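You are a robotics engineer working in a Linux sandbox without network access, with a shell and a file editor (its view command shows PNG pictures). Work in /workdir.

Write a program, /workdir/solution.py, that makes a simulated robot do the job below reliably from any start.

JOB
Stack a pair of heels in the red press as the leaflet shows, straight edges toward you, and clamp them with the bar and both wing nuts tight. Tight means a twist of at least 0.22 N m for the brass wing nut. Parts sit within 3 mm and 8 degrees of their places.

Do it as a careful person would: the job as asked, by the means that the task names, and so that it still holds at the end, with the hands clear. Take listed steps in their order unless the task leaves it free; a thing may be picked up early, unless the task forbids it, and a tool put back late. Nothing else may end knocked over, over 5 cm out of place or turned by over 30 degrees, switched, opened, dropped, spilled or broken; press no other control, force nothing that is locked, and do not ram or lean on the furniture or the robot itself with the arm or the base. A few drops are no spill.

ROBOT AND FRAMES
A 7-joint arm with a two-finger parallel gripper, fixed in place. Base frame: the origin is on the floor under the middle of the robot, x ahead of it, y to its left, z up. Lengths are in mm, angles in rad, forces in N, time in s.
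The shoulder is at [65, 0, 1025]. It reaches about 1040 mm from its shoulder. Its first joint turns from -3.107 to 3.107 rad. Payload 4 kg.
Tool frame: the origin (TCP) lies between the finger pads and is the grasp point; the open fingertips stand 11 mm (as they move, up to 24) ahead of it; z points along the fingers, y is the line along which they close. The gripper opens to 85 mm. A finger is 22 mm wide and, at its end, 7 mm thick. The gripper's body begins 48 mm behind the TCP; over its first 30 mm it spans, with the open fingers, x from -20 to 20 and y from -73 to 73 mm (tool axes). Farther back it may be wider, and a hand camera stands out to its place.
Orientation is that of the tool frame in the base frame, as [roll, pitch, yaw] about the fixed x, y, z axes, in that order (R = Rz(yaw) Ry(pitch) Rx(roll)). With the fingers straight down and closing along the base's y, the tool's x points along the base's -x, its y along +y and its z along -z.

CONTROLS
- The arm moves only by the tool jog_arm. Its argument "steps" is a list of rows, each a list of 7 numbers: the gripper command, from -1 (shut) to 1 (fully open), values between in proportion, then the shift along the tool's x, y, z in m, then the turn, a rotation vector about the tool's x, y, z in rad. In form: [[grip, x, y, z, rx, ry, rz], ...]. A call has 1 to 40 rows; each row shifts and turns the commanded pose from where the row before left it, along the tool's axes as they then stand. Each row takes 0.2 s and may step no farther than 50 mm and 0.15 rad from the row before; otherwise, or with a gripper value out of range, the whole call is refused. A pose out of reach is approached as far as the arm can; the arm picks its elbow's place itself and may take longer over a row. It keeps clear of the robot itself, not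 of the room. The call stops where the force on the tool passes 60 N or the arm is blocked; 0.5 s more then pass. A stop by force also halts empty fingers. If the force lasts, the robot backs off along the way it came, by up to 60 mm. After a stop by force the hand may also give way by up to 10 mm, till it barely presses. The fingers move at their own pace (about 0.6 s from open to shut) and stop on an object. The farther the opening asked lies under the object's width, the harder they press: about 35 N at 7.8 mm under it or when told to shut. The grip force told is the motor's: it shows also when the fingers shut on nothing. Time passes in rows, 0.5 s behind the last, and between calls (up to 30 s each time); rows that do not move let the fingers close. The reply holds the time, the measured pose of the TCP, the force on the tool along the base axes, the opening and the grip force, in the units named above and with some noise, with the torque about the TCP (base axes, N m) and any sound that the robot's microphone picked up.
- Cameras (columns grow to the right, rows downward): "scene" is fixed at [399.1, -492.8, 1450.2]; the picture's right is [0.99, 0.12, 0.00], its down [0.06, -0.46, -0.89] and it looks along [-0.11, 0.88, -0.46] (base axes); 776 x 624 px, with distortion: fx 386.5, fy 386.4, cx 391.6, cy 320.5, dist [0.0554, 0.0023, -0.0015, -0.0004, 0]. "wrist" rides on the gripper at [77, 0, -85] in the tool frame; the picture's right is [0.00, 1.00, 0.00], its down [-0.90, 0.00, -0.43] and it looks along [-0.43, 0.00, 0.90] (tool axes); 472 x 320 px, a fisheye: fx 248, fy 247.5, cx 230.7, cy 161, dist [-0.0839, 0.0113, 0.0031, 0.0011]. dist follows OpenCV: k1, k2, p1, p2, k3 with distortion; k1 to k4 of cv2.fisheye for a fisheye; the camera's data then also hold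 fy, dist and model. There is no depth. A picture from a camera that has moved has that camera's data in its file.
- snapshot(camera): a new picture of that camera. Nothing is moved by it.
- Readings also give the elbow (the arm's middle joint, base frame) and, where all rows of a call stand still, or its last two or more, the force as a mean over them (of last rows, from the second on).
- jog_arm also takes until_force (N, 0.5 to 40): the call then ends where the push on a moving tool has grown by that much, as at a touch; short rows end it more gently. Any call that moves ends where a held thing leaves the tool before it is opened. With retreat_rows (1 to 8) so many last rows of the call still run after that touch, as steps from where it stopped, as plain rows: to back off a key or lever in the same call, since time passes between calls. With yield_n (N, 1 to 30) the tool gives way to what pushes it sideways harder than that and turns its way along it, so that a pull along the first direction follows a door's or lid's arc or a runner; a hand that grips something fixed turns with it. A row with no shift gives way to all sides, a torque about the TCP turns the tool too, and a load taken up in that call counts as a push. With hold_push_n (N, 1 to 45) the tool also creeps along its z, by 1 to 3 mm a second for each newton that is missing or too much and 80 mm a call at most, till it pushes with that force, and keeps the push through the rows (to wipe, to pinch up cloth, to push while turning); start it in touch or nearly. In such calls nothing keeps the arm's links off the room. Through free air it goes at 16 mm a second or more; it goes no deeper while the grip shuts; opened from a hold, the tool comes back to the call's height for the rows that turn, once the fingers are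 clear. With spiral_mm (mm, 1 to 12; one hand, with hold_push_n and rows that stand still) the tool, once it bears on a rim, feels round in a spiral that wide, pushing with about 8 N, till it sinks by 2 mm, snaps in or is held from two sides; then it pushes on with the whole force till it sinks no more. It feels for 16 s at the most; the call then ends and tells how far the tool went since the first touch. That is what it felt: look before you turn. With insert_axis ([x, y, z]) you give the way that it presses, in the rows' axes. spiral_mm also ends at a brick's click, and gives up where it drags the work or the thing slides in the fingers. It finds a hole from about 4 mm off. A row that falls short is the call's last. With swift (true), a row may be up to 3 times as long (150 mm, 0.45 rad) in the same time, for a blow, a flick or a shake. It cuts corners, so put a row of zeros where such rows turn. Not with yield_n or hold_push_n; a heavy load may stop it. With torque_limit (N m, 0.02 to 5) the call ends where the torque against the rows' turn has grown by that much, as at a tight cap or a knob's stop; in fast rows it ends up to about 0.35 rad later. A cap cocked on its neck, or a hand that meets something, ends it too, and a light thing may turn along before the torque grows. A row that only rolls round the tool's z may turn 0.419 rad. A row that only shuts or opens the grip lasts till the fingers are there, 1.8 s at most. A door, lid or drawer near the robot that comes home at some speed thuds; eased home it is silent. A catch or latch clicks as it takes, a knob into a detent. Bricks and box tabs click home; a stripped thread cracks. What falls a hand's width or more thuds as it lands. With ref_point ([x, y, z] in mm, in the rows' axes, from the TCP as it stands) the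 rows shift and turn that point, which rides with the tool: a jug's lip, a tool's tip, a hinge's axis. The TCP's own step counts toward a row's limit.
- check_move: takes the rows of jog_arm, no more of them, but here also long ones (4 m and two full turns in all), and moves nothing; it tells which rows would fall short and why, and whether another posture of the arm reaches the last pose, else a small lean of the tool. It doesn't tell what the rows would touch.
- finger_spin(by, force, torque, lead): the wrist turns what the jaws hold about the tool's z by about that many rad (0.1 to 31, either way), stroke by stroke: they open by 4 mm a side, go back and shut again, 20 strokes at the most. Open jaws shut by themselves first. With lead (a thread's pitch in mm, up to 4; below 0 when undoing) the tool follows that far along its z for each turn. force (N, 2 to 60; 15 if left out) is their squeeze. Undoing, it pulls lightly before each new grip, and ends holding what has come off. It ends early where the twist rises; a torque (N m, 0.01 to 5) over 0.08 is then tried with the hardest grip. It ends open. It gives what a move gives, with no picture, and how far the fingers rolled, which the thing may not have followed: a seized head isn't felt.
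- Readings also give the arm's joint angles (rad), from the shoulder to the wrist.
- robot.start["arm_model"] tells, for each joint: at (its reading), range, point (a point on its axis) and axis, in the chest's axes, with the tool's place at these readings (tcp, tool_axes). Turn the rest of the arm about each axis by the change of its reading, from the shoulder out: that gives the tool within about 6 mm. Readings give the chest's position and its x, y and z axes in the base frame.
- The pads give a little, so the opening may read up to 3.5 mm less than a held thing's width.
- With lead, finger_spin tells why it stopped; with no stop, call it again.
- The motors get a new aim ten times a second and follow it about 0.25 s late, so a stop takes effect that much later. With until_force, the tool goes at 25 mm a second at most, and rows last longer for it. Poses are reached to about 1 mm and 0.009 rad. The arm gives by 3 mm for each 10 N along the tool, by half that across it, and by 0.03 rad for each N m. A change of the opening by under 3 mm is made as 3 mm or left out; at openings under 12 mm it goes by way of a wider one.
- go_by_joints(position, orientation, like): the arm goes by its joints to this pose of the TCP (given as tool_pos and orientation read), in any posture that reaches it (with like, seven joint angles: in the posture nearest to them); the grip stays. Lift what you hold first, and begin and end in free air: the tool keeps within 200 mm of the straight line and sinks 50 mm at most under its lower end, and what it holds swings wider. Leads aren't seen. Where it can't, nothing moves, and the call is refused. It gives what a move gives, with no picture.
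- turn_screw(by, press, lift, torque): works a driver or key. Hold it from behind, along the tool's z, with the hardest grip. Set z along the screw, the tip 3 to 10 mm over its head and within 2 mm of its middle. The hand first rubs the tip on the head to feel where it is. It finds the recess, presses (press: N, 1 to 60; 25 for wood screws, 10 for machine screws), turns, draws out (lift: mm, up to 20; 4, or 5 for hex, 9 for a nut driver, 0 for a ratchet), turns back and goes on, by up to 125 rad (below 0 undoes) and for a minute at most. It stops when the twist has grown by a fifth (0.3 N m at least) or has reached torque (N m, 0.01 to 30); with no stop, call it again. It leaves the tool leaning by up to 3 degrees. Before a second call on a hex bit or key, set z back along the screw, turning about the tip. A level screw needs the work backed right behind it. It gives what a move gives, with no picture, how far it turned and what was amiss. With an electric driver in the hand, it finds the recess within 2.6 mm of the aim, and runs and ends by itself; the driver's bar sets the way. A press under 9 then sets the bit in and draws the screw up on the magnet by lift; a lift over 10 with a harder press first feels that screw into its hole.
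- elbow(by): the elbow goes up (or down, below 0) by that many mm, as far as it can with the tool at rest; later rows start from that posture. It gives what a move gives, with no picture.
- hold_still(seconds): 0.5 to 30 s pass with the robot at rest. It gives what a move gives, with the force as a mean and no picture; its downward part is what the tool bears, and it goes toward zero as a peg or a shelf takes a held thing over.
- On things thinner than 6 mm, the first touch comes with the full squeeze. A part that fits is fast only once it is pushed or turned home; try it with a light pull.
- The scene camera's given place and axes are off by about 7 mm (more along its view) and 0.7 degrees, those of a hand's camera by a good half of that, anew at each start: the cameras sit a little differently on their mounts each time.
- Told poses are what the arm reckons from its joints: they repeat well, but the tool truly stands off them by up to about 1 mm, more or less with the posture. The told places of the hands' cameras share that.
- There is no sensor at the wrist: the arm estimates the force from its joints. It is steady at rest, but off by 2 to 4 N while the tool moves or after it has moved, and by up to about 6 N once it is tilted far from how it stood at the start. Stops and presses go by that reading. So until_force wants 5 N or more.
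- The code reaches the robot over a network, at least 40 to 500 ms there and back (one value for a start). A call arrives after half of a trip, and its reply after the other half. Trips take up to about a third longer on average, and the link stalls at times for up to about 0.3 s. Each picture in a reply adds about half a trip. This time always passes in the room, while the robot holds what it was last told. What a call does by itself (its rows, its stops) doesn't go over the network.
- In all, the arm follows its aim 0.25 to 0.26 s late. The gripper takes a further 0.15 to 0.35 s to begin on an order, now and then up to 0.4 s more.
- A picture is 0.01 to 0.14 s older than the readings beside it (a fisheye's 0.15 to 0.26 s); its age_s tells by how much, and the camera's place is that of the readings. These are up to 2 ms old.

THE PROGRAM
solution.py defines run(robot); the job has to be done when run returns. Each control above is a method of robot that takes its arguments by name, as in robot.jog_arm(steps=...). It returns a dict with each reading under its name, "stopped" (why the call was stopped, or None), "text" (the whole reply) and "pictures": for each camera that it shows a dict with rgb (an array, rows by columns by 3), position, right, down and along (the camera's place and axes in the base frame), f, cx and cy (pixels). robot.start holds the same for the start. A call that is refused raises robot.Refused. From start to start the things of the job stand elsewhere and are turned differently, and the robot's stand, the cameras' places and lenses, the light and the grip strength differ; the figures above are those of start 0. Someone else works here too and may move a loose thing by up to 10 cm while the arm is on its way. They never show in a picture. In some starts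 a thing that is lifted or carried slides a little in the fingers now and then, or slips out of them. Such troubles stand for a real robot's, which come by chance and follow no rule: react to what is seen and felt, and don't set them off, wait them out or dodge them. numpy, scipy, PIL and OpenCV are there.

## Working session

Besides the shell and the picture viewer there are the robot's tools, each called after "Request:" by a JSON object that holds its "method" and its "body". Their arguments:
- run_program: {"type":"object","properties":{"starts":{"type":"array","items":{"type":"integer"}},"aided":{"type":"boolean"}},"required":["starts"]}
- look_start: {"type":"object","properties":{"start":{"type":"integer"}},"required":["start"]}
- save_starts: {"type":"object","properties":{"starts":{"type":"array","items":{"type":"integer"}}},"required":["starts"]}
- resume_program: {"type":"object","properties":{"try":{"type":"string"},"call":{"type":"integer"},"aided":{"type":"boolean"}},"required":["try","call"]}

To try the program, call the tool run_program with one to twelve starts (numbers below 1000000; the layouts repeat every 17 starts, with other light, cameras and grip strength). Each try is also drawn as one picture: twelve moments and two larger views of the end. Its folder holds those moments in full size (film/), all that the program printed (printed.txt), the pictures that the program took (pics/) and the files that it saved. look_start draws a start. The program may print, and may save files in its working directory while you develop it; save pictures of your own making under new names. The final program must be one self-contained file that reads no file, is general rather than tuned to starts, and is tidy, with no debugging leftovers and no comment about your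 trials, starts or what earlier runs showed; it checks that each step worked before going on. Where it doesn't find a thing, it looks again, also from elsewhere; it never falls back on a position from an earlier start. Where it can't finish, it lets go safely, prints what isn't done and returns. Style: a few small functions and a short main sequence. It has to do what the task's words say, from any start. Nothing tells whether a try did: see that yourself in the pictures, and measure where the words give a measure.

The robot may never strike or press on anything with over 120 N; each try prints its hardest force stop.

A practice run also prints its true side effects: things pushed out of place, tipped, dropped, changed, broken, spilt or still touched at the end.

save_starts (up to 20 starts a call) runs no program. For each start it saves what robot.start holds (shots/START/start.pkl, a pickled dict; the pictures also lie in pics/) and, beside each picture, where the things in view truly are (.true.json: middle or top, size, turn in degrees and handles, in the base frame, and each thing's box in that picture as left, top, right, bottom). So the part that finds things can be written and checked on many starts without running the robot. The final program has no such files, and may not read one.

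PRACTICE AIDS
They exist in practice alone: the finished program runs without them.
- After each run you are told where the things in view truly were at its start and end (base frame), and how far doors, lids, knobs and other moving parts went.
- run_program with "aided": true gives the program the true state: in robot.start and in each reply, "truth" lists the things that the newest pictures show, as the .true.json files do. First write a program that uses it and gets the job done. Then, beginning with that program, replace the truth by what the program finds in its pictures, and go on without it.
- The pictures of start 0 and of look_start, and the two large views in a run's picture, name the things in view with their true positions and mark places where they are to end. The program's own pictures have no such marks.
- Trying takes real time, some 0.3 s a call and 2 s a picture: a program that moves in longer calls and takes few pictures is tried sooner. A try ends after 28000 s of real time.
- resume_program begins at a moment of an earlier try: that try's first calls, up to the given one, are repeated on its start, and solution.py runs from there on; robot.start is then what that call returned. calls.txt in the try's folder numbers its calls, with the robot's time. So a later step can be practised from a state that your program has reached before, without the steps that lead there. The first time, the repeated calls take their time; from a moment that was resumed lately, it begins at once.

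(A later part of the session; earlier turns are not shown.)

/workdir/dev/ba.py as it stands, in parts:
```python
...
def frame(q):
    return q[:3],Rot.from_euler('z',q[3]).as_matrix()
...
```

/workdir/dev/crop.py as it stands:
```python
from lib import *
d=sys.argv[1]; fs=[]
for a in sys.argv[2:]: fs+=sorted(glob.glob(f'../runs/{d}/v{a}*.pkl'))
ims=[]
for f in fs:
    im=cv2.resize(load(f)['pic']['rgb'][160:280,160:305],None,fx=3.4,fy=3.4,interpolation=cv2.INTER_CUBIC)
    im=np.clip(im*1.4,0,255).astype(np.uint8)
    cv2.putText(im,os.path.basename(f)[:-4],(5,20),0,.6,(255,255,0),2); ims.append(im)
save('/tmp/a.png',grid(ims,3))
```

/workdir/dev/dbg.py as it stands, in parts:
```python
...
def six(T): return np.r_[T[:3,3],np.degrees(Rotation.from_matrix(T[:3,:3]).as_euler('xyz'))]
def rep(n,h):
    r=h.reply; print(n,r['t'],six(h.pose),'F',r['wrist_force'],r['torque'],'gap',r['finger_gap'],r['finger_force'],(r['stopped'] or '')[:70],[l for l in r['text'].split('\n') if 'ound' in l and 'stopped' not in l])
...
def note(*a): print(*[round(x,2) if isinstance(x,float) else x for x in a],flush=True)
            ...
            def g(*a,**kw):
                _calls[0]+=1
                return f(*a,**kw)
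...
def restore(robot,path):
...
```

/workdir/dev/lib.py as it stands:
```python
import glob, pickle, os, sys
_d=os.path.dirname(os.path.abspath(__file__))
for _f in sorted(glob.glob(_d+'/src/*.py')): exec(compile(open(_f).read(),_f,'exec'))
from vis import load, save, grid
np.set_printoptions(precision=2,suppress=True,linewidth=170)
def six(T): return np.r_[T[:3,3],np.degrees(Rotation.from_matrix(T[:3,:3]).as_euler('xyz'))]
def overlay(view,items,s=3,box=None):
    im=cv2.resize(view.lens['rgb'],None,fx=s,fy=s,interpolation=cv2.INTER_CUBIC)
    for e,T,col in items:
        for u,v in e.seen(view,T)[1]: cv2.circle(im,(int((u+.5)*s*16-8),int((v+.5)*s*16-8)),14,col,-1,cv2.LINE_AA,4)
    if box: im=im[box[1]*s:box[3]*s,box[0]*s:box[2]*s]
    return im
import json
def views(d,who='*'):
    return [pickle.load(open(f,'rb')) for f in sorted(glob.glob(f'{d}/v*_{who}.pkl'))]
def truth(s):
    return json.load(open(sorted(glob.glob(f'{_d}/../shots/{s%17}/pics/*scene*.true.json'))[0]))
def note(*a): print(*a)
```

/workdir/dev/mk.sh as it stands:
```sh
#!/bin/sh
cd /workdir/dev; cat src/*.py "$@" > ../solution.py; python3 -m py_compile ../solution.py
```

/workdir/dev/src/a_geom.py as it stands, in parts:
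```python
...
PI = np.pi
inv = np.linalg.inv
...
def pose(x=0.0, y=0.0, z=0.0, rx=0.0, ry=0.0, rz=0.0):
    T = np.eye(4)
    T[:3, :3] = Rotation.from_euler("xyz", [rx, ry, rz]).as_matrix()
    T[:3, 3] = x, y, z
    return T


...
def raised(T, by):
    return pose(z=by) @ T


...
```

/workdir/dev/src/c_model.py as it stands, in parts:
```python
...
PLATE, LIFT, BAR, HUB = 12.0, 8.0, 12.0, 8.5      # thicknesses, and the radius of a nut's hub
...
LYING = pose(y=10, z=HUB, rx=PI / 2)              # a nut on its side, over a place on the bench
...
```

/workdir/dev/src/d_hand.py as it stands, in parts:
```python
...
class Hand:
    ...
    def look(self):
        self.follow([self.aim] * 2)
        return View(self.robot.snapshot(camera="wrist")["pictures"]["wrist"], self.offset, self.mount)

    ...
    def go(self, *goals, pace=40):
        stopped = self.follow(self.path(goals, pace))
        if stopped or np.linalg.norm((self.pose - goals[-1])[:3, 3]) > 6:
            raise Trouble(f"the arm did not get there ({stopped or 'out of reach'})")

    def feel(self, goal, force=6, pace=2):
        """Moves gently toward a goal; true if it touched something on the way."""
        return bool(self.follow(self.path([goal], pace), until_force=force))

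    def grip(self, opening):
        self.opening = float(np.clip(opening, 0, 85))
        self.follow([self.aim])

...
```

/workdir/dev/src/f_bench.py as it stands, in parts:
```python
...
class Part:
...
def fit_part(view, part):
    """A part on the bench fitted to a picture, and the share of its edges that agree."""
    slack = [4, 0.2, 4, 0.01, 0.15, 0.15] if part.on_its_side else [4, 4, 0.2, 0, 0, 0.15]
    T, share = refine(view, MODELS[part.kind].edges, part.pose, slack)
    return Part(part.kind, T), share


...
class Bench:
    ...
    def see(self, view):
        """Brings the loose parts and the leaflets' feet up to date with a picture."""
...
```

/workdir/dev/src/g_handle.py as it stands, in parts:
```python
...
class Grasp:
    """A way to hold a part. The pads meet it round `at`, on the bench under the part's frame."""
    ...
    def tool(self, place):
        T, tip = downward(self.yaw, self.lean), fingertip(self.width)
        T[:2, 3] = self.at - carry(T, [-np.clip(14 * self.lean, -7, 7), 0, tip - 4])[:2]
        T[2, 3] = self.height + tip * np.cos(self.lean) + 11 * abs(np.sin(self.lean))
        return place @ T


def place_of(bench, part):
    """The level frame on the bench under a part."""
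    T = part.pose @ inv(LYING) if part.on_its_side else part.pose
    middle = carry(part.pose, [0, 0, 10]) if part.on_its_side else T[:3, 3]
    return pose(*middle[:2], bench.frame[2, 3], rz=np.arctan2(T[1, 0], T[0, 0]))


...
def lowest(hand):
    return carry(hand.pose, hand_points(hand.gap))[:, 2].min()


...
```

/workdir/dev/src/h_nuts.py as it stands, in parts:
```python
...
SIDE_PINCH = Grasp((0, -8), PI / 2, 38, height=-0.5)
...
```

Request:
{"method": "resume_program", "body": {"try": "015_start0", "call": 429}}

```text
start 0: the program ran to its end; ended at 671 s after 17 calls; force stops 0; side effects: none; picture: runs/016_start0/film.png
truly, at the start (base frame, mm): cream heel lift middle [359.0, 610.0, 744.0], turned 32.0 degrees; cream heel lift middle [689.0, 320.0, 744.0], turned -67.0 degrees; orange heel lift middle [581.0, 270.0, 744.0], turned 87.0 degrees; orange heel lift middle [206.0, 557.0, 744.0], turned -143.0 degrees; brown heel lift middle [290.0, 518.0, 744.0], turned 142.0 degrees; brown heel lift middle [491.0, 234.0, 744.0], turned -126.0 degrees; black top piece middle [554.0, 471.0, 744.0], turned 30.0 degrees; black top piece middle [165.0, 683.0, 744.0], turned 61.0 degrees; press bar middle [222.0, 402.0, 746.0], turned 135.0 degrees; brass wing nut middle [218.0, 740.0, 748.0], turned 147.0 degrees; brass wing nut middle [345.0, 302.0, 748.0], turned 51.0 degrees; red lasting pin middle [32.0, 736.0, 764.0], turned -45.0 degrees; red lasting pin middle [9.0, 759.0, 764.0], turned -45.0 degrees; red lasting pin middle [56.0, 761.0, 764.0], turned -45.0 degrees; red lasting pin middle [-14.0, 781.0, 764.0], turned -45.0 degrees; red lasting pin middle [34.0, 783.0, 764.0], turned -45.0 degrees
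truly, at the end (base frame, mm): cream heel lift middle [408.0, 470.0, 756.0], turned -45.0 degrees; cream heel lift middle [463.0, 416.0, 756.0], turned -45.0 degrees; orange heel lift middle [408.0, 469.0, 764.0], turned -45.0 degrees; orange heel lift middle [463.0, 414.0, 764.0], turned -45.0 degrees; brown heel lift middle [406.0, 470.0, 772.0], turned -45.0 degrees; brown heel lift middle [462.0, 414.0, 772.0], turned -44.0 degrees; black top piece middle [406.0, 468.0, 780.0], turned -45.0 degrees; black top piece middle [461.0, 413.0, 780.0], turned -45.0 degrees; press bar middle [434.0, 440.0, 790.0], turned 135.0 degrees; brass wing nut middle [255.0, 615.0, 747.0], turned 22.0 degrees; brass wing nut middle [365.0, 508.0, 809.0], turned -152.0 degrees; red lasting pin middle [32.0, 736.0, 764.0], turned -45.0 degrees; steel shank middle [80.0, 829.0, 762.0], turned -45.0 degrees; pin block middle [48.0, 798.0, 750.0], turned -45.0 degrees; red lasting pin middle [34.0, 783.0, 764.0], turned -45.0 degrees; heel leaflet middle [644.0, 628.0, 873.0], turned -46.0 degrees
start 657.0 [ 269.6   622.2   762.2  -179.91   -0.17   57.64] F [0.6, 0.2, 2.5] [-0.23, 0.09, 0.06] gap 48.5 0.0  []
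0.6
43 659.4 [ 269.9   622.4   762.3  -179.91   -0.17   57.64] F [0.4, 0.7, 2.8] [-0.38, 0.25, 0.14] gap 43.6 0.0  []
39 661.7 [ 269.9   622.4   762.5  -179.91   -0.17   57.64] F [0.3, 0.7, 3.0] [-0.43, 0.1, 0.01] gap 39.6 0.0  []
35.5 664.2 [271.1  622.4  763.7  179.98  -0.4   57.58] F [0.8, 0.9, 3.8] [-0.39, 0.07, 0.06] gap 26.7 0.1 stopped in row 1: the held thing left the tool; the commanded pose is  []
32 666.8 [270.7  622.4  764.   179.97  -0.29  57.58] F [0.9, 0.5, 3.0] [-0.41, 0.22, 0.12] gap 31.7 0.1  []
28 669.4 [270.7  622.4  764.   179.97  -0.29  57.58] F [0.9, 0.6, 2.9] [-0.42, 0.21, 0.12] gap 27.7 0.1  []
```

```bash
cd /workdir/dev && python3 crop.py 016_start0 0
```

```text
(no output)
```

View /tmp/a.png

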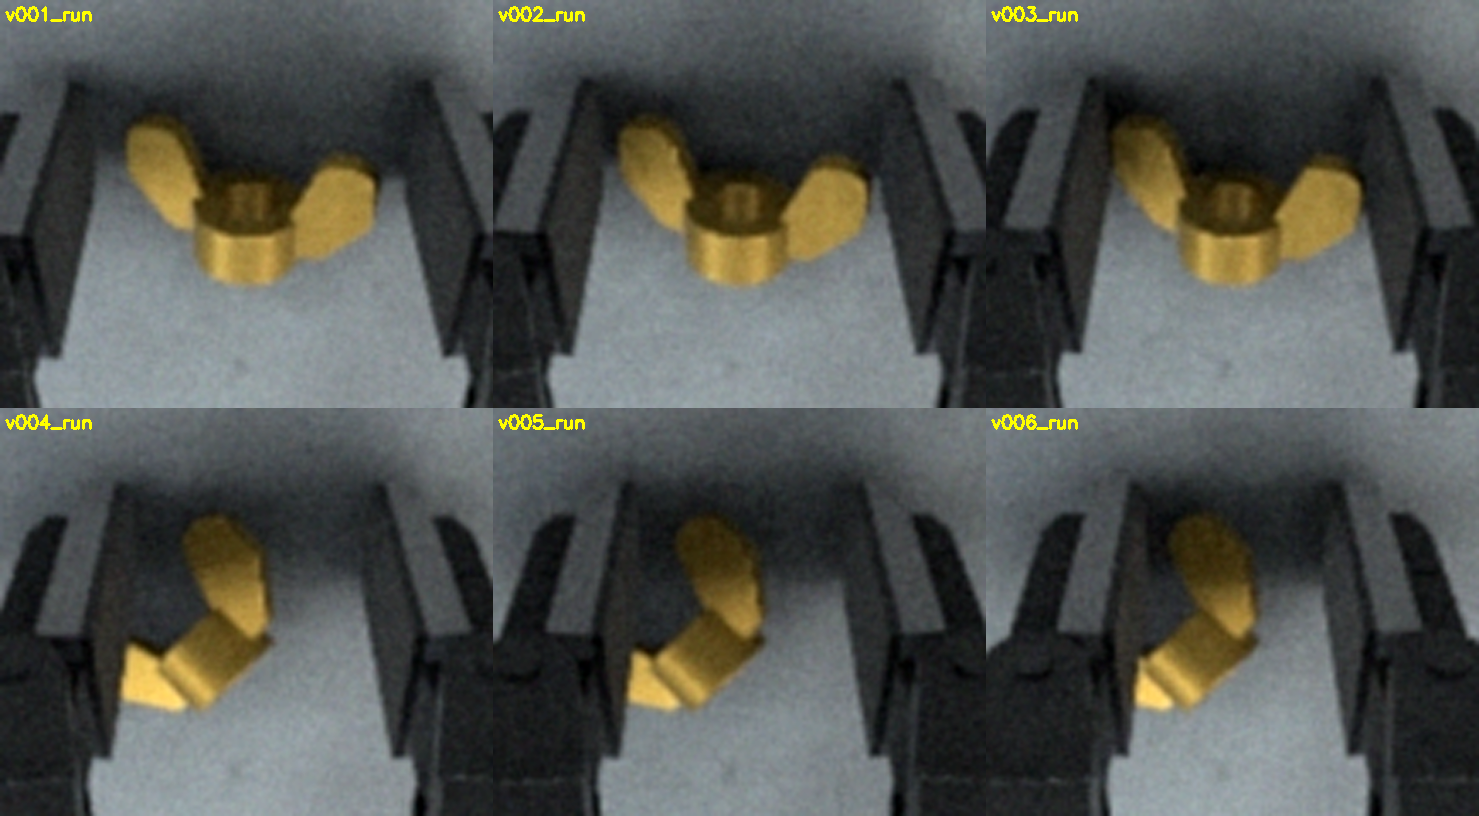

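```bash
cd /workdir/dev && cat > e13.py <<'EOF'

def run(robot):
    hand,bench=restore(robot,'013_start0/state_one'); hand.aim=hand.pose; hand.opening=48
    bench.loose=[]; bench.see(hand.look()); nut=bench.loose[0]; nut=fit_part(hand.look(),nut)[0]; note(six(nut.pose))
    place=place_of(bench,nut); roll=np.arcsin(nut.pose[2,0])
    place=place@pose(HUB*roll); g=Grasp((0,-5),PI/2,26,height=HUB+1.6)
    hand.opening=26; hand.go(raised(g.tool(place),14)); 
    hand.feel(raised(g.tool(place),-8),force=5,pace=1); rep('press',hand); note(lowest(hand)-bench.frame[2,3]); hand.look()
    hand.grip(46); rep('open',hand); nut=fit_part(hand.look(),Part('nut',place@LYING))[0]; note(six(nut.pose))
    hand.robot.hold_still(seconds=3); nut=fit_part(hand.look(),nut)[0]; note(six(nut.pose))
    hand.go(replace(SIDE_PINCH,height=1).tool(place_of(bench,nut))); hand.grip(0); rep('grip',hand); hand.look()
EOF
./mk.sh dbg.py e13.py
```

```text
(no output)
```

Request:
{"method": "resume_program", "body": {"try": "015_start0", "call": 426}}

```text
start 0: the program ran to its end; ended at 674 s after 18 calls; force stops 0; side effects: heel nut0 is still touched; picture: runs/017_start0/film.png
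truly, at the start (base frame, mm): cream heel lift middle [359.0, 610.0, 744.0], turned 32.0 degrees; cream heel lift middle [689.0, 320.0, 744.0], turned -67.0 degrees; orange heel lift middle [581.0, 270.0, 744.0], turned 87.0 degrees; orange heel lift middle [206.0, 557.0, 744.0], turned -143.0 degrees; brown heel lift middle [290.0, 518.0, 744.0], turned 142.0 degrees; brown heel lift middle [491.0, 234.0, 744.0], turned -126.0 degrees; black top piece middle [554.0, 471.0, 744.0], turned 30.0 degrees; black top piece middle [165.0, 683.0, 744.0], turned 61.0 degrees; press bar middle [222.0, 402.0, 746.0], turned 135.0 degrees; brass wing nut middle [218.0, 740.0, 748.0], turned 147.0 degrees; brass wing nut middle [345.0, 302.0, 748.0], turned 51.0 degrees; red lasting pin middle [32.0, 736.0, 764.0], turned -45.0 degrees; red lasting pin middle [9.0, 759.0, 764.0], turned -45.0 degrees; red lasting pin middle [56.0, 761.0, 764.0], turned -45.0 degrees; red lasting pin middle [-14.0, 781.0, 764.0], turned -45.0 degrees; red lasting pin middle [34.0, 783.0, 764.0], turned -45.0 degrees
truly, at the end (base frame, mm): cream heel lift middle [408.0, 470.0, 756.0], turned -45.0 degrees; cream heel lift middle [463.0, 416.0, 756.0], turned -45.0 degrees; orange heel lift middle [408.0, 469.0, 764.0], turned -45.0 degrees; orange heel lift middle [463.0, 414.0, 764.0], turned -45.0 degrees; brown heel lift middle [406.0, 470.0, 772.0], turned -45.0 degrees; brown heel lift middle [462.0, 414.0, 772.0], turned -44.0 degrees; black top piece middle [406.0, 468.0, 780.0], turned -45.0 degrees; black top piece middle [461.0, 413.0, 780.0], turned -45.0 degrees; press bar middle [434.0, 440.0, 790.0], turned 135.0 degrees; brass wing nut middle [261.0, 619.0, 759.0], turned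 174.0 degrees; brass wing nut middle [365.0, 508.0, 809.0], turned -152.0 degrees; red lasting pin middle [56.0, 761.0, 764.0], turned -45.0 degrees; red lasting pin middle [32.0, 736.0, 764.0], turned -45.0 degrees; steel shank middle [80.0, 829.0, 762.0], turned -45.0 degrees; red lasting pin middle [34.0, 783.0, 764.0], turned -45.0 degrees; pin block middle [48.0, 798.0, 750.0], turned -45.0 degrees
[260.17 607.34 748.46  89.32  21.89 147.83]
press 661.8 [ 270.    618.8   770.2  -179.79   -0.11   57.7 ] F [0.6, 0.5, 3.9] [-0.31, 0.18, 0.19] gap 26.1 1.6 stopped in row 22: the force on the tool changed by as much as was ask []
5.94
open 664.3 [ 270.1   618.9   770.3  -179.91   -0.11   57.7 ] F [0.4, 0.9, 2.4] [-0.33, 0.15, 0.18] gap 45.9 0.1  []
[261.88 606.24 748.75  89.97  -1.48 148.53]
[260.62 607.86 748.79  90.59  -6.7  143.4 ]
grip 672.9 [ 272.5   626.    773.   -179.79   -0.52   53.  ] F [2.0, 2.0, 11.7] [-0.18, 0.43, 0.14] gap 7.6 34.8  []
```

```bash
cd /workdir/dev && python3 crop.py 017_start0 0
```

```text
(no output)
```

View /tmp/a.png

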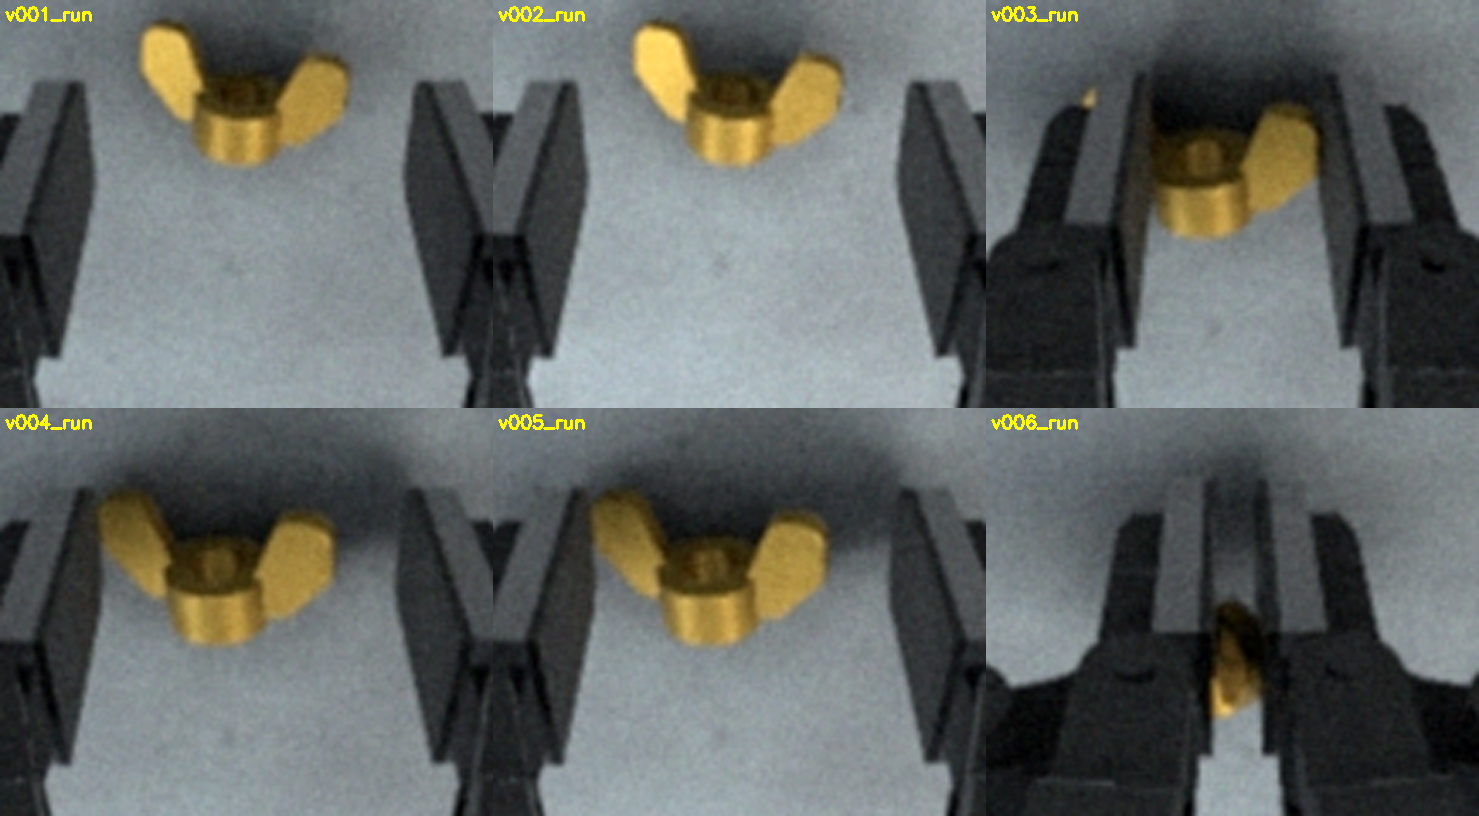

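```bash
cd /workdir/dev && cat > e13.py <<'EOF'

def rolled(view,place):
    return max((fit_part(view,Part('nut',place@LYING@pose(rz=r))) for r in (-.37,0,.37)),key=lambda f:f[1])
def run(robot):
    hand,bench=restore(robot,'013_start0/state_one'); hand.aim=hand.pose; hand.opening=48
    v=hand.look(); bench.loose=[]; bench.see(v); nut=bench.loose[0]; nut=fit_part(v,nut)[0]; note(six(nut.pose))
    place=place_of(bench,nut)
    g=Grasp((0,-5),PI/2,23,height=HUB+1.6)
    hand.opening=23; hand.go(raised(g.tool(place),14)); 
    hand.feel(raised(g.tool(place),-8),force=5,pace=1); rep('press',hand); note(lowest(hand)-bench.frame[2,3],six(inv(g.tool(place))@hand.pose)); hand.look()
    hand.go(raised(hand.aim,6)); hand.look()
    hand.grip(48); rep('open',hand); nut,sh=rolled(hand.look(),place); note(six(nut.pose),sh)
    hand.robot.hold_still(seconds=3); nut,sh=rolled(hand.look(),place); note(six(nut.pose),sh)
    hand.go(replace(SIDE_PINCH,height=1).tool(place_of(bench,nut))); hand.grip(0); rep('grip',hand); hand.look()
EOF
./mk.sh dbg.py e13.py
```

```text
(no output)
```

Request:
{"method": "resume_program", "body": {"try": "015_start0", "call": 426}}

```text
start 0: the program ran to its end; ended at 674 s after 19 calls; force stops 0; side effects: heel nut0 is still touched; picture: runs/018_start0/film.png
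truly, at the start (base frame, mm): cream heel lift middle [359.0, 610.0, 744.0], turned 32.0 degrees; cream heel lift middle [689.0, 320.0, 744.0], turned -67.0 degrees; orange heel lift middle [581.0, 270.0, 744.0], turned 87.0 degrees; orange heel lift middle [206.0, 557.0, 744.0], turned -143.0 degrees; brown heel lift middle [290.0, 518.0, 744.0], turned 142.0 degrees; brown heel lift middle [491.0, 234.0, 744.0], turned -126.0 degrees; black top piece middle [554.0, 471.0, 744.0], turned 30.0 degrees; black top piece middle [165.0, 683.0, 744.0], turned 61.0 degrees; press bar middle [222.0, 402.0, 746.0], turned 135.0 degrees; brass wing nut middle [218.0, 740.0, 748.0], turned 147.0 degrees; brass wing nut middle [345.0, 302.0, 748.0], turned 51.0 degrees; red lasting pin middle [32.0, 736.0, 764.0], turned -45.0 degrees; red lasting pin middle [9.0, 759.0, 764.0], turned -45.0 degrees; red lasting pin middle [56.0, 761.0, 764.0], turned -45.0 degrees; red lasting pin middle [-14.0, 781.0, 764.0], turned -45.0 degrees; red lasting pin middle [34.0, 783.0, 764.0], turned -45.0 degrees
truly, at the end (base frame, mm): cream heel lift middle [408.0, 470.0, 756.0], turned -45.0 degrees; cream heel lift middle [463.0, 416.0, 756.0], turned -45.0 degrees; orange heel lift middle [408.0, 469.0, 764.0], turned -45.0 degrees; orange heel lift middle [463.0, 414.0, 764.0], turned -45.0 degrees; brown heel lift middle [406.0, 470.0, 772.0], turned -45.0 degrees; brown heel lift middle [462.0, 414.0, 772.0], turned -44.0 degrees; black top piece middle [406.0, 468.0, 780.0], turned -45.0 degrees; black top piece middle [461.0, 413.0, 780.0], turned -45.0 degrees; press bar middle [434.0, 440.0, 790.0], turned 135.0 degrees; brass wing nut middle [272.0, 612.0, 757.0], turned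 140.0 degrees; brass wing nut middle [365.0, 508.0, 809.0], turned -152.0 degrees; steel shank middle [80.0, 829.0, 762.0], turned -45.0 degrees; red lasting pin middle [34.0, 783.0, 764.0], turned -45.0 degrees; pin block middle [48.0, 798.0, 750.0], turned -45.0 degrees; heel leaflet middle [644.0, 628.0, 873.0], turned -46.0 degrees; lasting leaflet middle [245.0, 1016.0, 873.0], turned -45.0 degrees
[260.03 607.28 748.52  89.2   22.06 147.53]
press 659.8 [ 267.8   620.1   774.2  -179.91    0.     57.3 ] F [1.2, 0.3, 3.9] [-0.32, 0.42, 0.09] gap 22.4 0.1 stopped in row 18: the force on the tool changed by as much as was ask []
9.65 [-0.01 -0.27  0.36  0.09  0.    0.23]
open 664.3 [ 267.8   619.8   780.5  -179.91   -0.11   57.3 ] F [1.3, 0.5, 1.1] [-0.31, 0.21, 0.15] gap 48.8 0.0  []
[260.89 607.63 748.75  89.71   3.04 142.47] 0.17
[262.02 606.27 749.63  93.51  25.18 155.66] 0.24
grip 673.1 [270.3  625.9  773.2  179.68  -0.4   65.83] F [0.7, 0.6, 13.4] [-0.38, 0.09, 0.15] gap 8.9 34.8  []
```

```bash
cd /workdir/dev && python3 crop.py 018_start0 0
```

```text
(no output)
```

View /tmp/a.png

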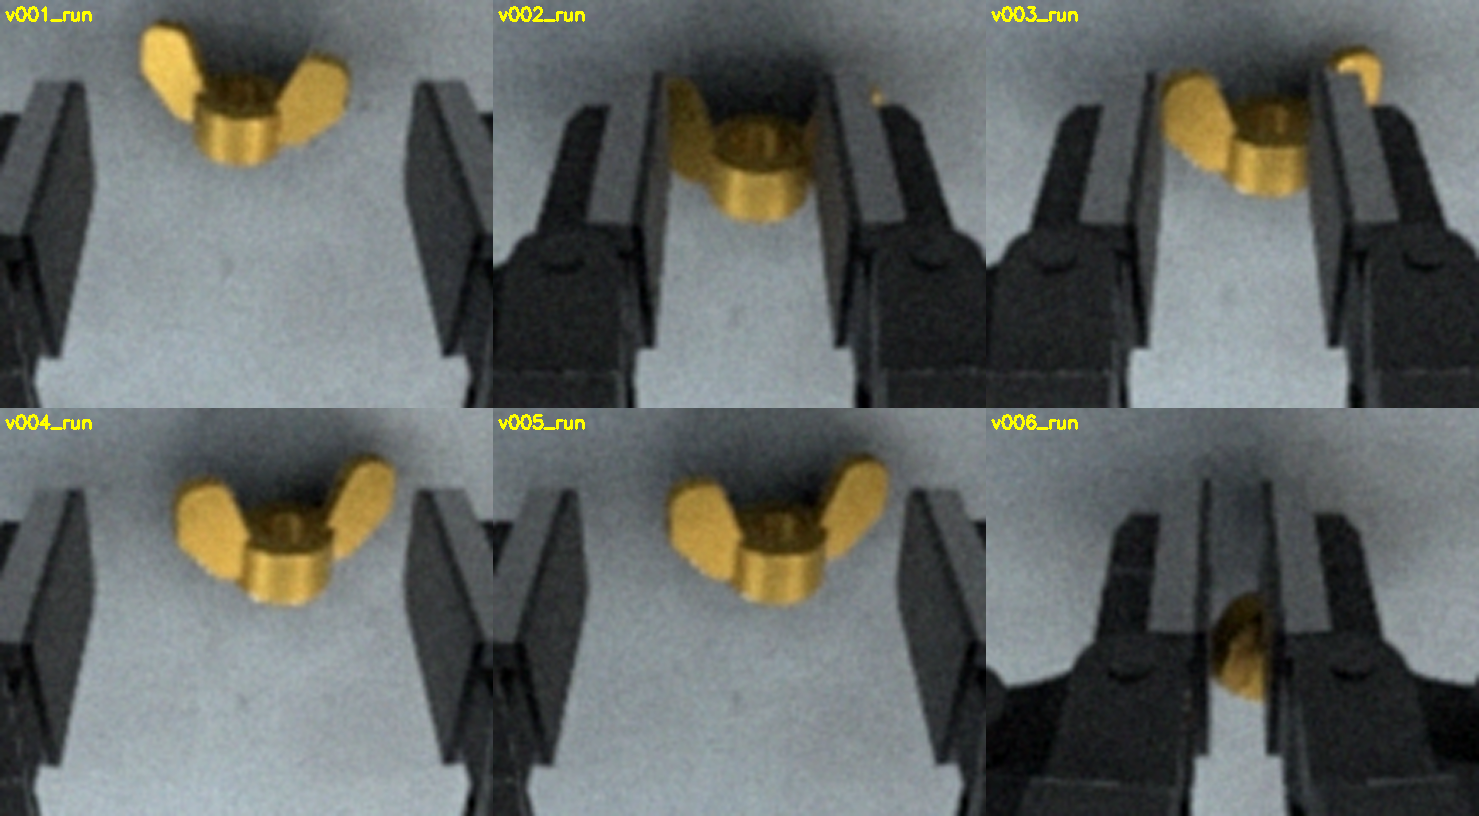

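```bash
cd /workdir/dev && ls && wc -l src/* && cat src/a_geom.py src/b_view.py src/c_model.py
```

```text
ba.py
base.py
crop.py
dbg.py
e1.py
e10.py
e11.py
e12.py
e13.py
e2.py
e3.py
e4.py
e5.py
e6.py
e7.py
e8.py
e9.py
fitlib.py
g1.py
g2.py
g3.py
lib.py
mk.sh
sheet.py
src
t1.py
t10.py
t2.py
t3.py
t4.py
t5.py
t6.py
t7.py
t8.py
t9.py
views14.pkl
vis.py
x14.npy
   58 src/a_geom.py
  162 src/b_view.py
   74 src/c_model.py
  132 src/d_hand.py
   98 src/e_press.py
  118 src/f_bench.py
  176 src/g_handle.py
   40 src/h_nuts.py
  858 total
"""Stack a pair of heels in the red press and clamp them with the bar and the two wing nuts.

Lengths are in mm and angles in rad. A pose is a 4 x 4 matrix, in the base frame unless named
otherwise. The press frame lies on the plate, x along the pins and y away from the robot.
"""
from dataclasses import dataclass, replace
from itertools import product

import cv2
import numpy as np
from scipy import ndimage
from scipy.optimize import least_squares
from scipy.spatial import ConvexHull
from scipy.spatial.transform import Rotation

PI = np.pi
inv = np.linalg.inv


class Trouble(Exception):
    """A step did not work out."""


# ---------------------------------------------------------------- poses

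def pose(x=0.0, y=0.0, z=0.0, rx=0.0, ry=0.0, rz=0.0):
    T = np.eye(4)
    T[:3, :3] = Rotation.from_euler("xyz", [rx, ry, rz]).as_matrix()
    T[:3, 3] = x, y, z
    return T


def carry(T, points):
    return np.asarray(points, float) @ T[:3, :3].T + T[:3, 3]


def raised(T, by):
    return pose(z=by) @ T


def wrap(angle):
    return (angle + PI) % (2 * PI) - PI


def heading(T):
    """The turn about the vertical, read from the y axis."""
    return np.arctan2(-T[0, 1], T[1, 1])


def apart(A, B):
    """The horizontal distance of two poses."""
    return np.hypot(*(A - B)[:2, 3])


def downward(yaw=0.0, lean=0.0):
    """Fingers down and closing along y, the camera toward -x; a lean above 0 lifts the camera."""
    return pose(rz=yaw) @ pose(ry=PI + lean)


# ---------------------------------------------------------------- pictures

class View:
    """A picture with its camera. `mount` corrects the told pose of the camera."""

    def __init__(self, picture, offset=0.0, mount=np.eye(4)):
        self.lens = picture
        self.rgb = ndimage.gaussian_filter(picture["rgb"].astype(np.float32), (0.5, 0.5, 0))
        self.told = np.eye(4)
        axes = np.transpose([picture["right"], picture["down"], picture["along"]])
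        self.told[:3, :3] = Rotation.from_matrix(axes).as_matrix()
        self.told[:3, 3] = np.asarray(picture["position"]) - offset
        self.pose = self.told @ mount

    def project(self, points):
        lens, k = self.lens, self.lens["dist"]
        x, y, z = np.moveaxis(carry(inv(self.pose), points), -1, 0)
        if lens["model"] == "fisheye":
            radius = np.hypot(x, y) + 1e-9
            angle = np.minimum(np.arctan2(radius, z), 1.5)
            scale = angle * np.polyval([*k[3::-1], 1], angle ** 2) / radius
        else:
            z = np.maximum(z, 1e-3)
            scale = np.polyval([k[1], k[0], 1], np.minimum((x * x + y * y) / z ** 2, 4)) / z
        return np.stack([lens["f"] * x * scale + lens["cx"], lens["fy"] * y * scale + lens["cy"]], -1)

    def sample(self, pixels):
        at = [pixels[..., 1], pixels[..., 0]]
        return np.stack([ndimage.map_coordinates(self.rgb[..., c], at, order=1, mode="nearest")
                         for c in range(3)], -1)

    def shows(self, pixels, past_fingers=False):
        """Which pixels lie in the picture and, if asked, clear of the open fingers."""
        rows, columns = self.rgb.shape[:2]
        u, v = pixels[..., 0], pixels[..., 1]
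        good = (u > 2) & (u < columns - 3) & (v > 2) & (v < rows - 3)
        if self.lens["model"] == "fisheye":
            good &= np.hypot(u - self.lens["cx"], v - self.lens["cy"]) < 0.93 * self.lens["f"]
            if past_fingers:
                good &= (v < 0.58 * rows) | ((abs(u - self.lens["cx"]) < 0.12 * columns) & (v < 0.88 * rows))
        return good

    def flatten(self, frame, half, step):
        """The picture laid onto the xy plane of a frame, the part that it covers, and the cells' places."""
        x, y = np.meshgrid(*(np.arange(-h, h + step / 2, step) for h in half))
        points = carry(frame, np.dstack([x, y, 0 * x]))
        pixels = self.project(points)
        return self.sample(pixels), self.shows(pixels, past_fingers=True), points


@dataclass
class Edges:
    """Points on a thing's edges with their outward normals, in the thing's frame.

    `step` is the change of colour on crossing outward (zero: any). `depth` is the height of the
    wall under the point, whose foot makes the outline wherever that wall faces the camera.
    """
    points: np.ndarray
    normals: np.ndarray
    step: np.ndarray
    depth: np.ndarray

    def __add__(self, other):
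        return Edges(*(np.concatenate(pair) for pair in zip(vars(self).values(), vars(other).values())))

    def where(self, keep):
        return Edges(*(values[keep] for values in vars(self).values()))

    def seen(self, view, T):
        """The outline's points in the thing's frame, their pixels and their normals in the picture."""
        eye = (inv(T) @ view.pose)[:3, 3]
        facing = np.sum((eye - self.points) * self.normals, 1) > 0
        points = self.points - np.outer(facing * self.depth, [0, 0, 1])
        pixels = view.project(carry(T, points))
        along = view.project(carry(T, points + 0.2 * np.cross([0, 0, 1], self.normals))) - pixels
        across = along[:, ::-1] * [-1, 1]
        return points, pixels, across / np.linalg.norm(across, axis=1, keepdims=True)


class Solid:
    """A thing of one colour made of convex pieces, seen by its silhouette and by the rim of its bore."""

    def __init__(self, pieces, bore, step):
        self.pieces, self.bore = pieces, bore
        self.points, self.step = np.vstack(pieces), np.array([step], float)

    def seen(self, view, T):
        hulls = [ConvexHull(view.project(carry(T, piece))) for piece in self.pieces]
        points, normals = [], []
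        for piece, hull in zip(self.pieces, hulls):
            for (a, b), line in zip(piece[hull.simplices], hull.equations):
                count = int(np.linalg.norm(b - a) / 1.5) + 1
                points += [a + (b - a) * (i + 0.5) / count for i in range(count)]
                normals += [line[:2]] * count
        pixels = view.project(carry(T, points))
        outside = np.min([(pixels @ h.equations[:, :2].T + h.equations[:, 2]).max(1) for h in hulls], 0) > -0.1
        outline = np.array(points)[outside], pixels[outside], np.array(normals)[outside]
        eye = (inv(T) @ view.pose)[:3, 3]
        if eye[2] < np.hypot(*eye[:2]):
            return outline
        points, pixels, normals = self.bore.seen(view, T)
        return [np.vstack(pair) for pair in zip(outline, (points, pixels, -normals))]


def rim(corners, z=0.0, step=(0, 0, 0), depth=0.0, spacing=3.0):
    """The edges of a polygon whose corners run counter-clockwise."""
    points, normals = [], []
    for a, b in zip(corners, np.roll(corners, -1, 0)):
        side = np.subtract(b, a)
        count = max(1, round(np.hypot(*side) / spacing))
        points += [[*(a + side * (i + 0.5) / count), z] for i in range(count)]
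        normals += [np.array([side[1], -side[0], 0]) / np.hypot(*side)] * count
    return Edges(np.array(points), np.array(normals), np.tile(step, (len(points), 1)).astype(float),
                 np.full(len(points), float(depth)))


def contrast(change, step):
    """How well changes of colour match the steps that are expected."""
    return np.where(step.any(-1), np.sum(change * step, -1), np.linalg.norm(change, axis=-1) / 1.7)


def match(view, edges, T, reach):
    """Look up to `reach` pixels across each edge: the points, the pixels found and the normals."""
    points, pixels, normals = edges.seen(view, T)
    offsets = np.arange(-reach - 0.75, reach + 0.8, 0.25)
    colours = view.sample(pixels[:, None] + offsets[:, None] * normals[:, None])
    strength = contrast(colours[:, 4:] - colours[:, :-4], edges.step[:, None])
    strength, offsets = ndimage.gaussian_filter1d(strength, 1.5, axis=1), offsets[2:-2]
    peak = (strength[:, 1:-1] >= strength[:, :-2]) & (strength[:, 1:-1] > strength[:, 2:])
    merit = peak * strength[:, 1:-1] * np.exp(-0.5 * (offsets[1:-1] / reach) ** 2)
    best = merit.argmax(1) + 1
    before, top, after = (strength[np.arange(len(best)), best + i] for i in (-1, 0, 1))
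    shift = offsets[best] + 0.125 * (before - after) / np.minimum(before - 2 * top + after, -1e-6)
    good = (merit.max(1) > 1.5) & view.shows(pixels)
    return points[good], (pixels + shift[:, None] * normals)[good], normals[good]


def misfit(view, T, points, pixels, normals):
    return np.sum((view.project(carry(T, points)) - pixels) * normals, 1)


def softened(errors, usual):
    """Errors with those far beyond the usual size cut down."""
    return np.sign(errors) * usual * np.sqrt(np.log1p((errors / usual) ** 2))


def refine(view, edges, T, slack, reaches=(4, 2, 1.5)):
    """Fit a pose to a picture; `slack` is how far each of its six numbers may be off.

    Returns the pose and the share of the edges in view that agree with it.
    """
    slack, scaled = np.asarray(slack, float), np.zeros(6)
    for reach in reaches:
        found = match(view, edges, T @ pose(*scaled * slack), reach)
        scaled = least_squares(
            lambda s: np.r_[softened(misfit(view, T @ pose(*s * slack), *found), 0.25 * reach), s],
            scaled, xtol=1e-3, ftol=1e-3).x
    T = T @ pose(*scaled * slack)
    in_view = view.shows(edges.seen(view, T)[1]).sum()
    return T, np.sum(abs(misfit(view, T, *found)) < 0.7) / max(in_view, len(edges.points) / 2)



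# ---------------------------------------------------------------- the things

PLATE, LIFT, BAR, HUB = 12.0, 8.0, 12.0, 8.5      # thicknesses, and the radius of a nut's hub
HEEL_X, STUD_X = 39.0, 96.0                       # where heels and studs stand on the plate
PIN_TOP, STUD_TOP = 31.0, 52.0
LAYERS = {"cream": 30.0, "orange": 28.5, "brown": 27.0, "black": 25.5}   # radii, lowest lift first
WING = np.array([(7, 2.8), (11.7, 2.8), (18.9, 11), (18.9, 18.3), (16.6, 20.8), (11.5, 20.6), (6.8, 10)])

# Colours against the bench top, as logarithms: brightness, red over green, green over blue.
COLOURS = {"bench": (0, 0, 0), "shade": (-0.3, 0, 0), "press": (-0.33, 0.64, 0.03),
           "cream": (0.3, 0.09, 0.22), "orange": (-0.2, 0.45, 0.54), "brown": (-0.55, 0.33, 0.17),
           "black": (-0.83, 0, -0.04), "bar": (0.28, -0.04, -0.04), "nut": (-0.15, 0.19, 0.72)}
BRIGHTER, GREENER, BLUER = np.full(3, 1 / 3), np.array([0, 1.0, 0]), np.array([-0.7, 0, 0.7])


def box(x, y):
    return np.array([(x, -y), (x, y), (-x, y), (-x, -y)], float)


def circle(x, y, radius, count=12):
    angles = PI / 6 + np.arange(count) * 2 * PI / count
    return np.c_[x + radius * np.cos(angles), y + radius * np.sin(angles)]


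def heel(radius, grown=0.0):
    """The outline of a lift: the origin between its holes, the straight edge toward -y."""
    angles, corner = np.linspace(0, PI, 25), 0.936 * radius + grown
    back = np.c_[np.cos(angles), np.sin(angles)] * (radius + grown) + [0, 2]
    return np.vstack([back, [(-corner, -27 - grown), (corner, -27 - grown)]])


def prism(outline, low, high):
    return np.array([(*corner, z) for corner in outline for z in (low, high)])


def join(edges):
    return sum(edges[1:], edges[0])


@dataclass
class Model:
    """A kind of part: its outline as it lies, its height then, its corners and its edges."""
    outline: np.ndarray
    height: float
    body: np.ndarray
    edges: object


def flat_part(outline, thickness, hole_x, hole_radius):
    holes = [rim(circle(x, 0, hole_radius), thickness, BRIGHTER) for x in (-hole_x, hole_x)]
    return Model(outline, thickness, prism(outline, 0, thickness),
                 join([rim(outline, thickness, depth=thickness, spacing=4), *holes]))


def wing_nut():
    """Its frame stands under the hub, z up the bore and x along the wings."""
    wings = [prism(WING * [side, 1], -1.6, 1.6)[:, [0, 2, 1]] for side in (-1, 1)]
    solid = Solid([prism(circle(0, 0, HUB - 0.2, 16), 0, 10), *wings], rim(circle(0, 0, 4.2, 16), 10), BLUER)
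    half = np.vstack([(HUB, 0), WING[1:]]) - [0, 10]
    return Model(np.vstack([half * [1, -1], -half[::-1]]), HUB, solid.points, solid)


MODELS = {**{kind: flat_part(heel(radius), LIFT, 13, 2.4) for kind, radius in LAYERS.items()},
          "bar": flat_part(box(113, 17), BAR, STUD_X, 4.6), "nut": wing_nut()}
LYING = pose(y=10, z=HUB, rx=PI / 2)              # a nut on its side, over a place on the bench
PLATE_EDGES = join([rim(box(124.9, 49.9), -2.2, GREENER, 7, spacing=6)]
                   + [rim(circle(x, y, 5.1, 6), 3.1, -GREENER, spacing=2) for x, y in box(111, 37)])
EMPTY_PRESS = join([PLATE_EDGES] + [rim(heel(30, 1.7 + side) + [x, 0], 0, -side * GREENER, spacing=5)
                                    for x in (-HEEL_X, HEEL_X) for side in (-1, 1)])
PRESS_BODIES = ([prism(box(125, 50), -PLATE, 0)] + [prism(circle(x, y, 6, 6), 0, 4) for x, y in box(111, 37)]
                + [prism(box(15, 2) + [side * HEEL_X, 0], 0, PIN_TOP) for side in (-1, 1)]
                + [prism(circle(side * STUD_X, 0, 4.5, 6), 0, STUD_TOP) for side in (-1, 1)])
```

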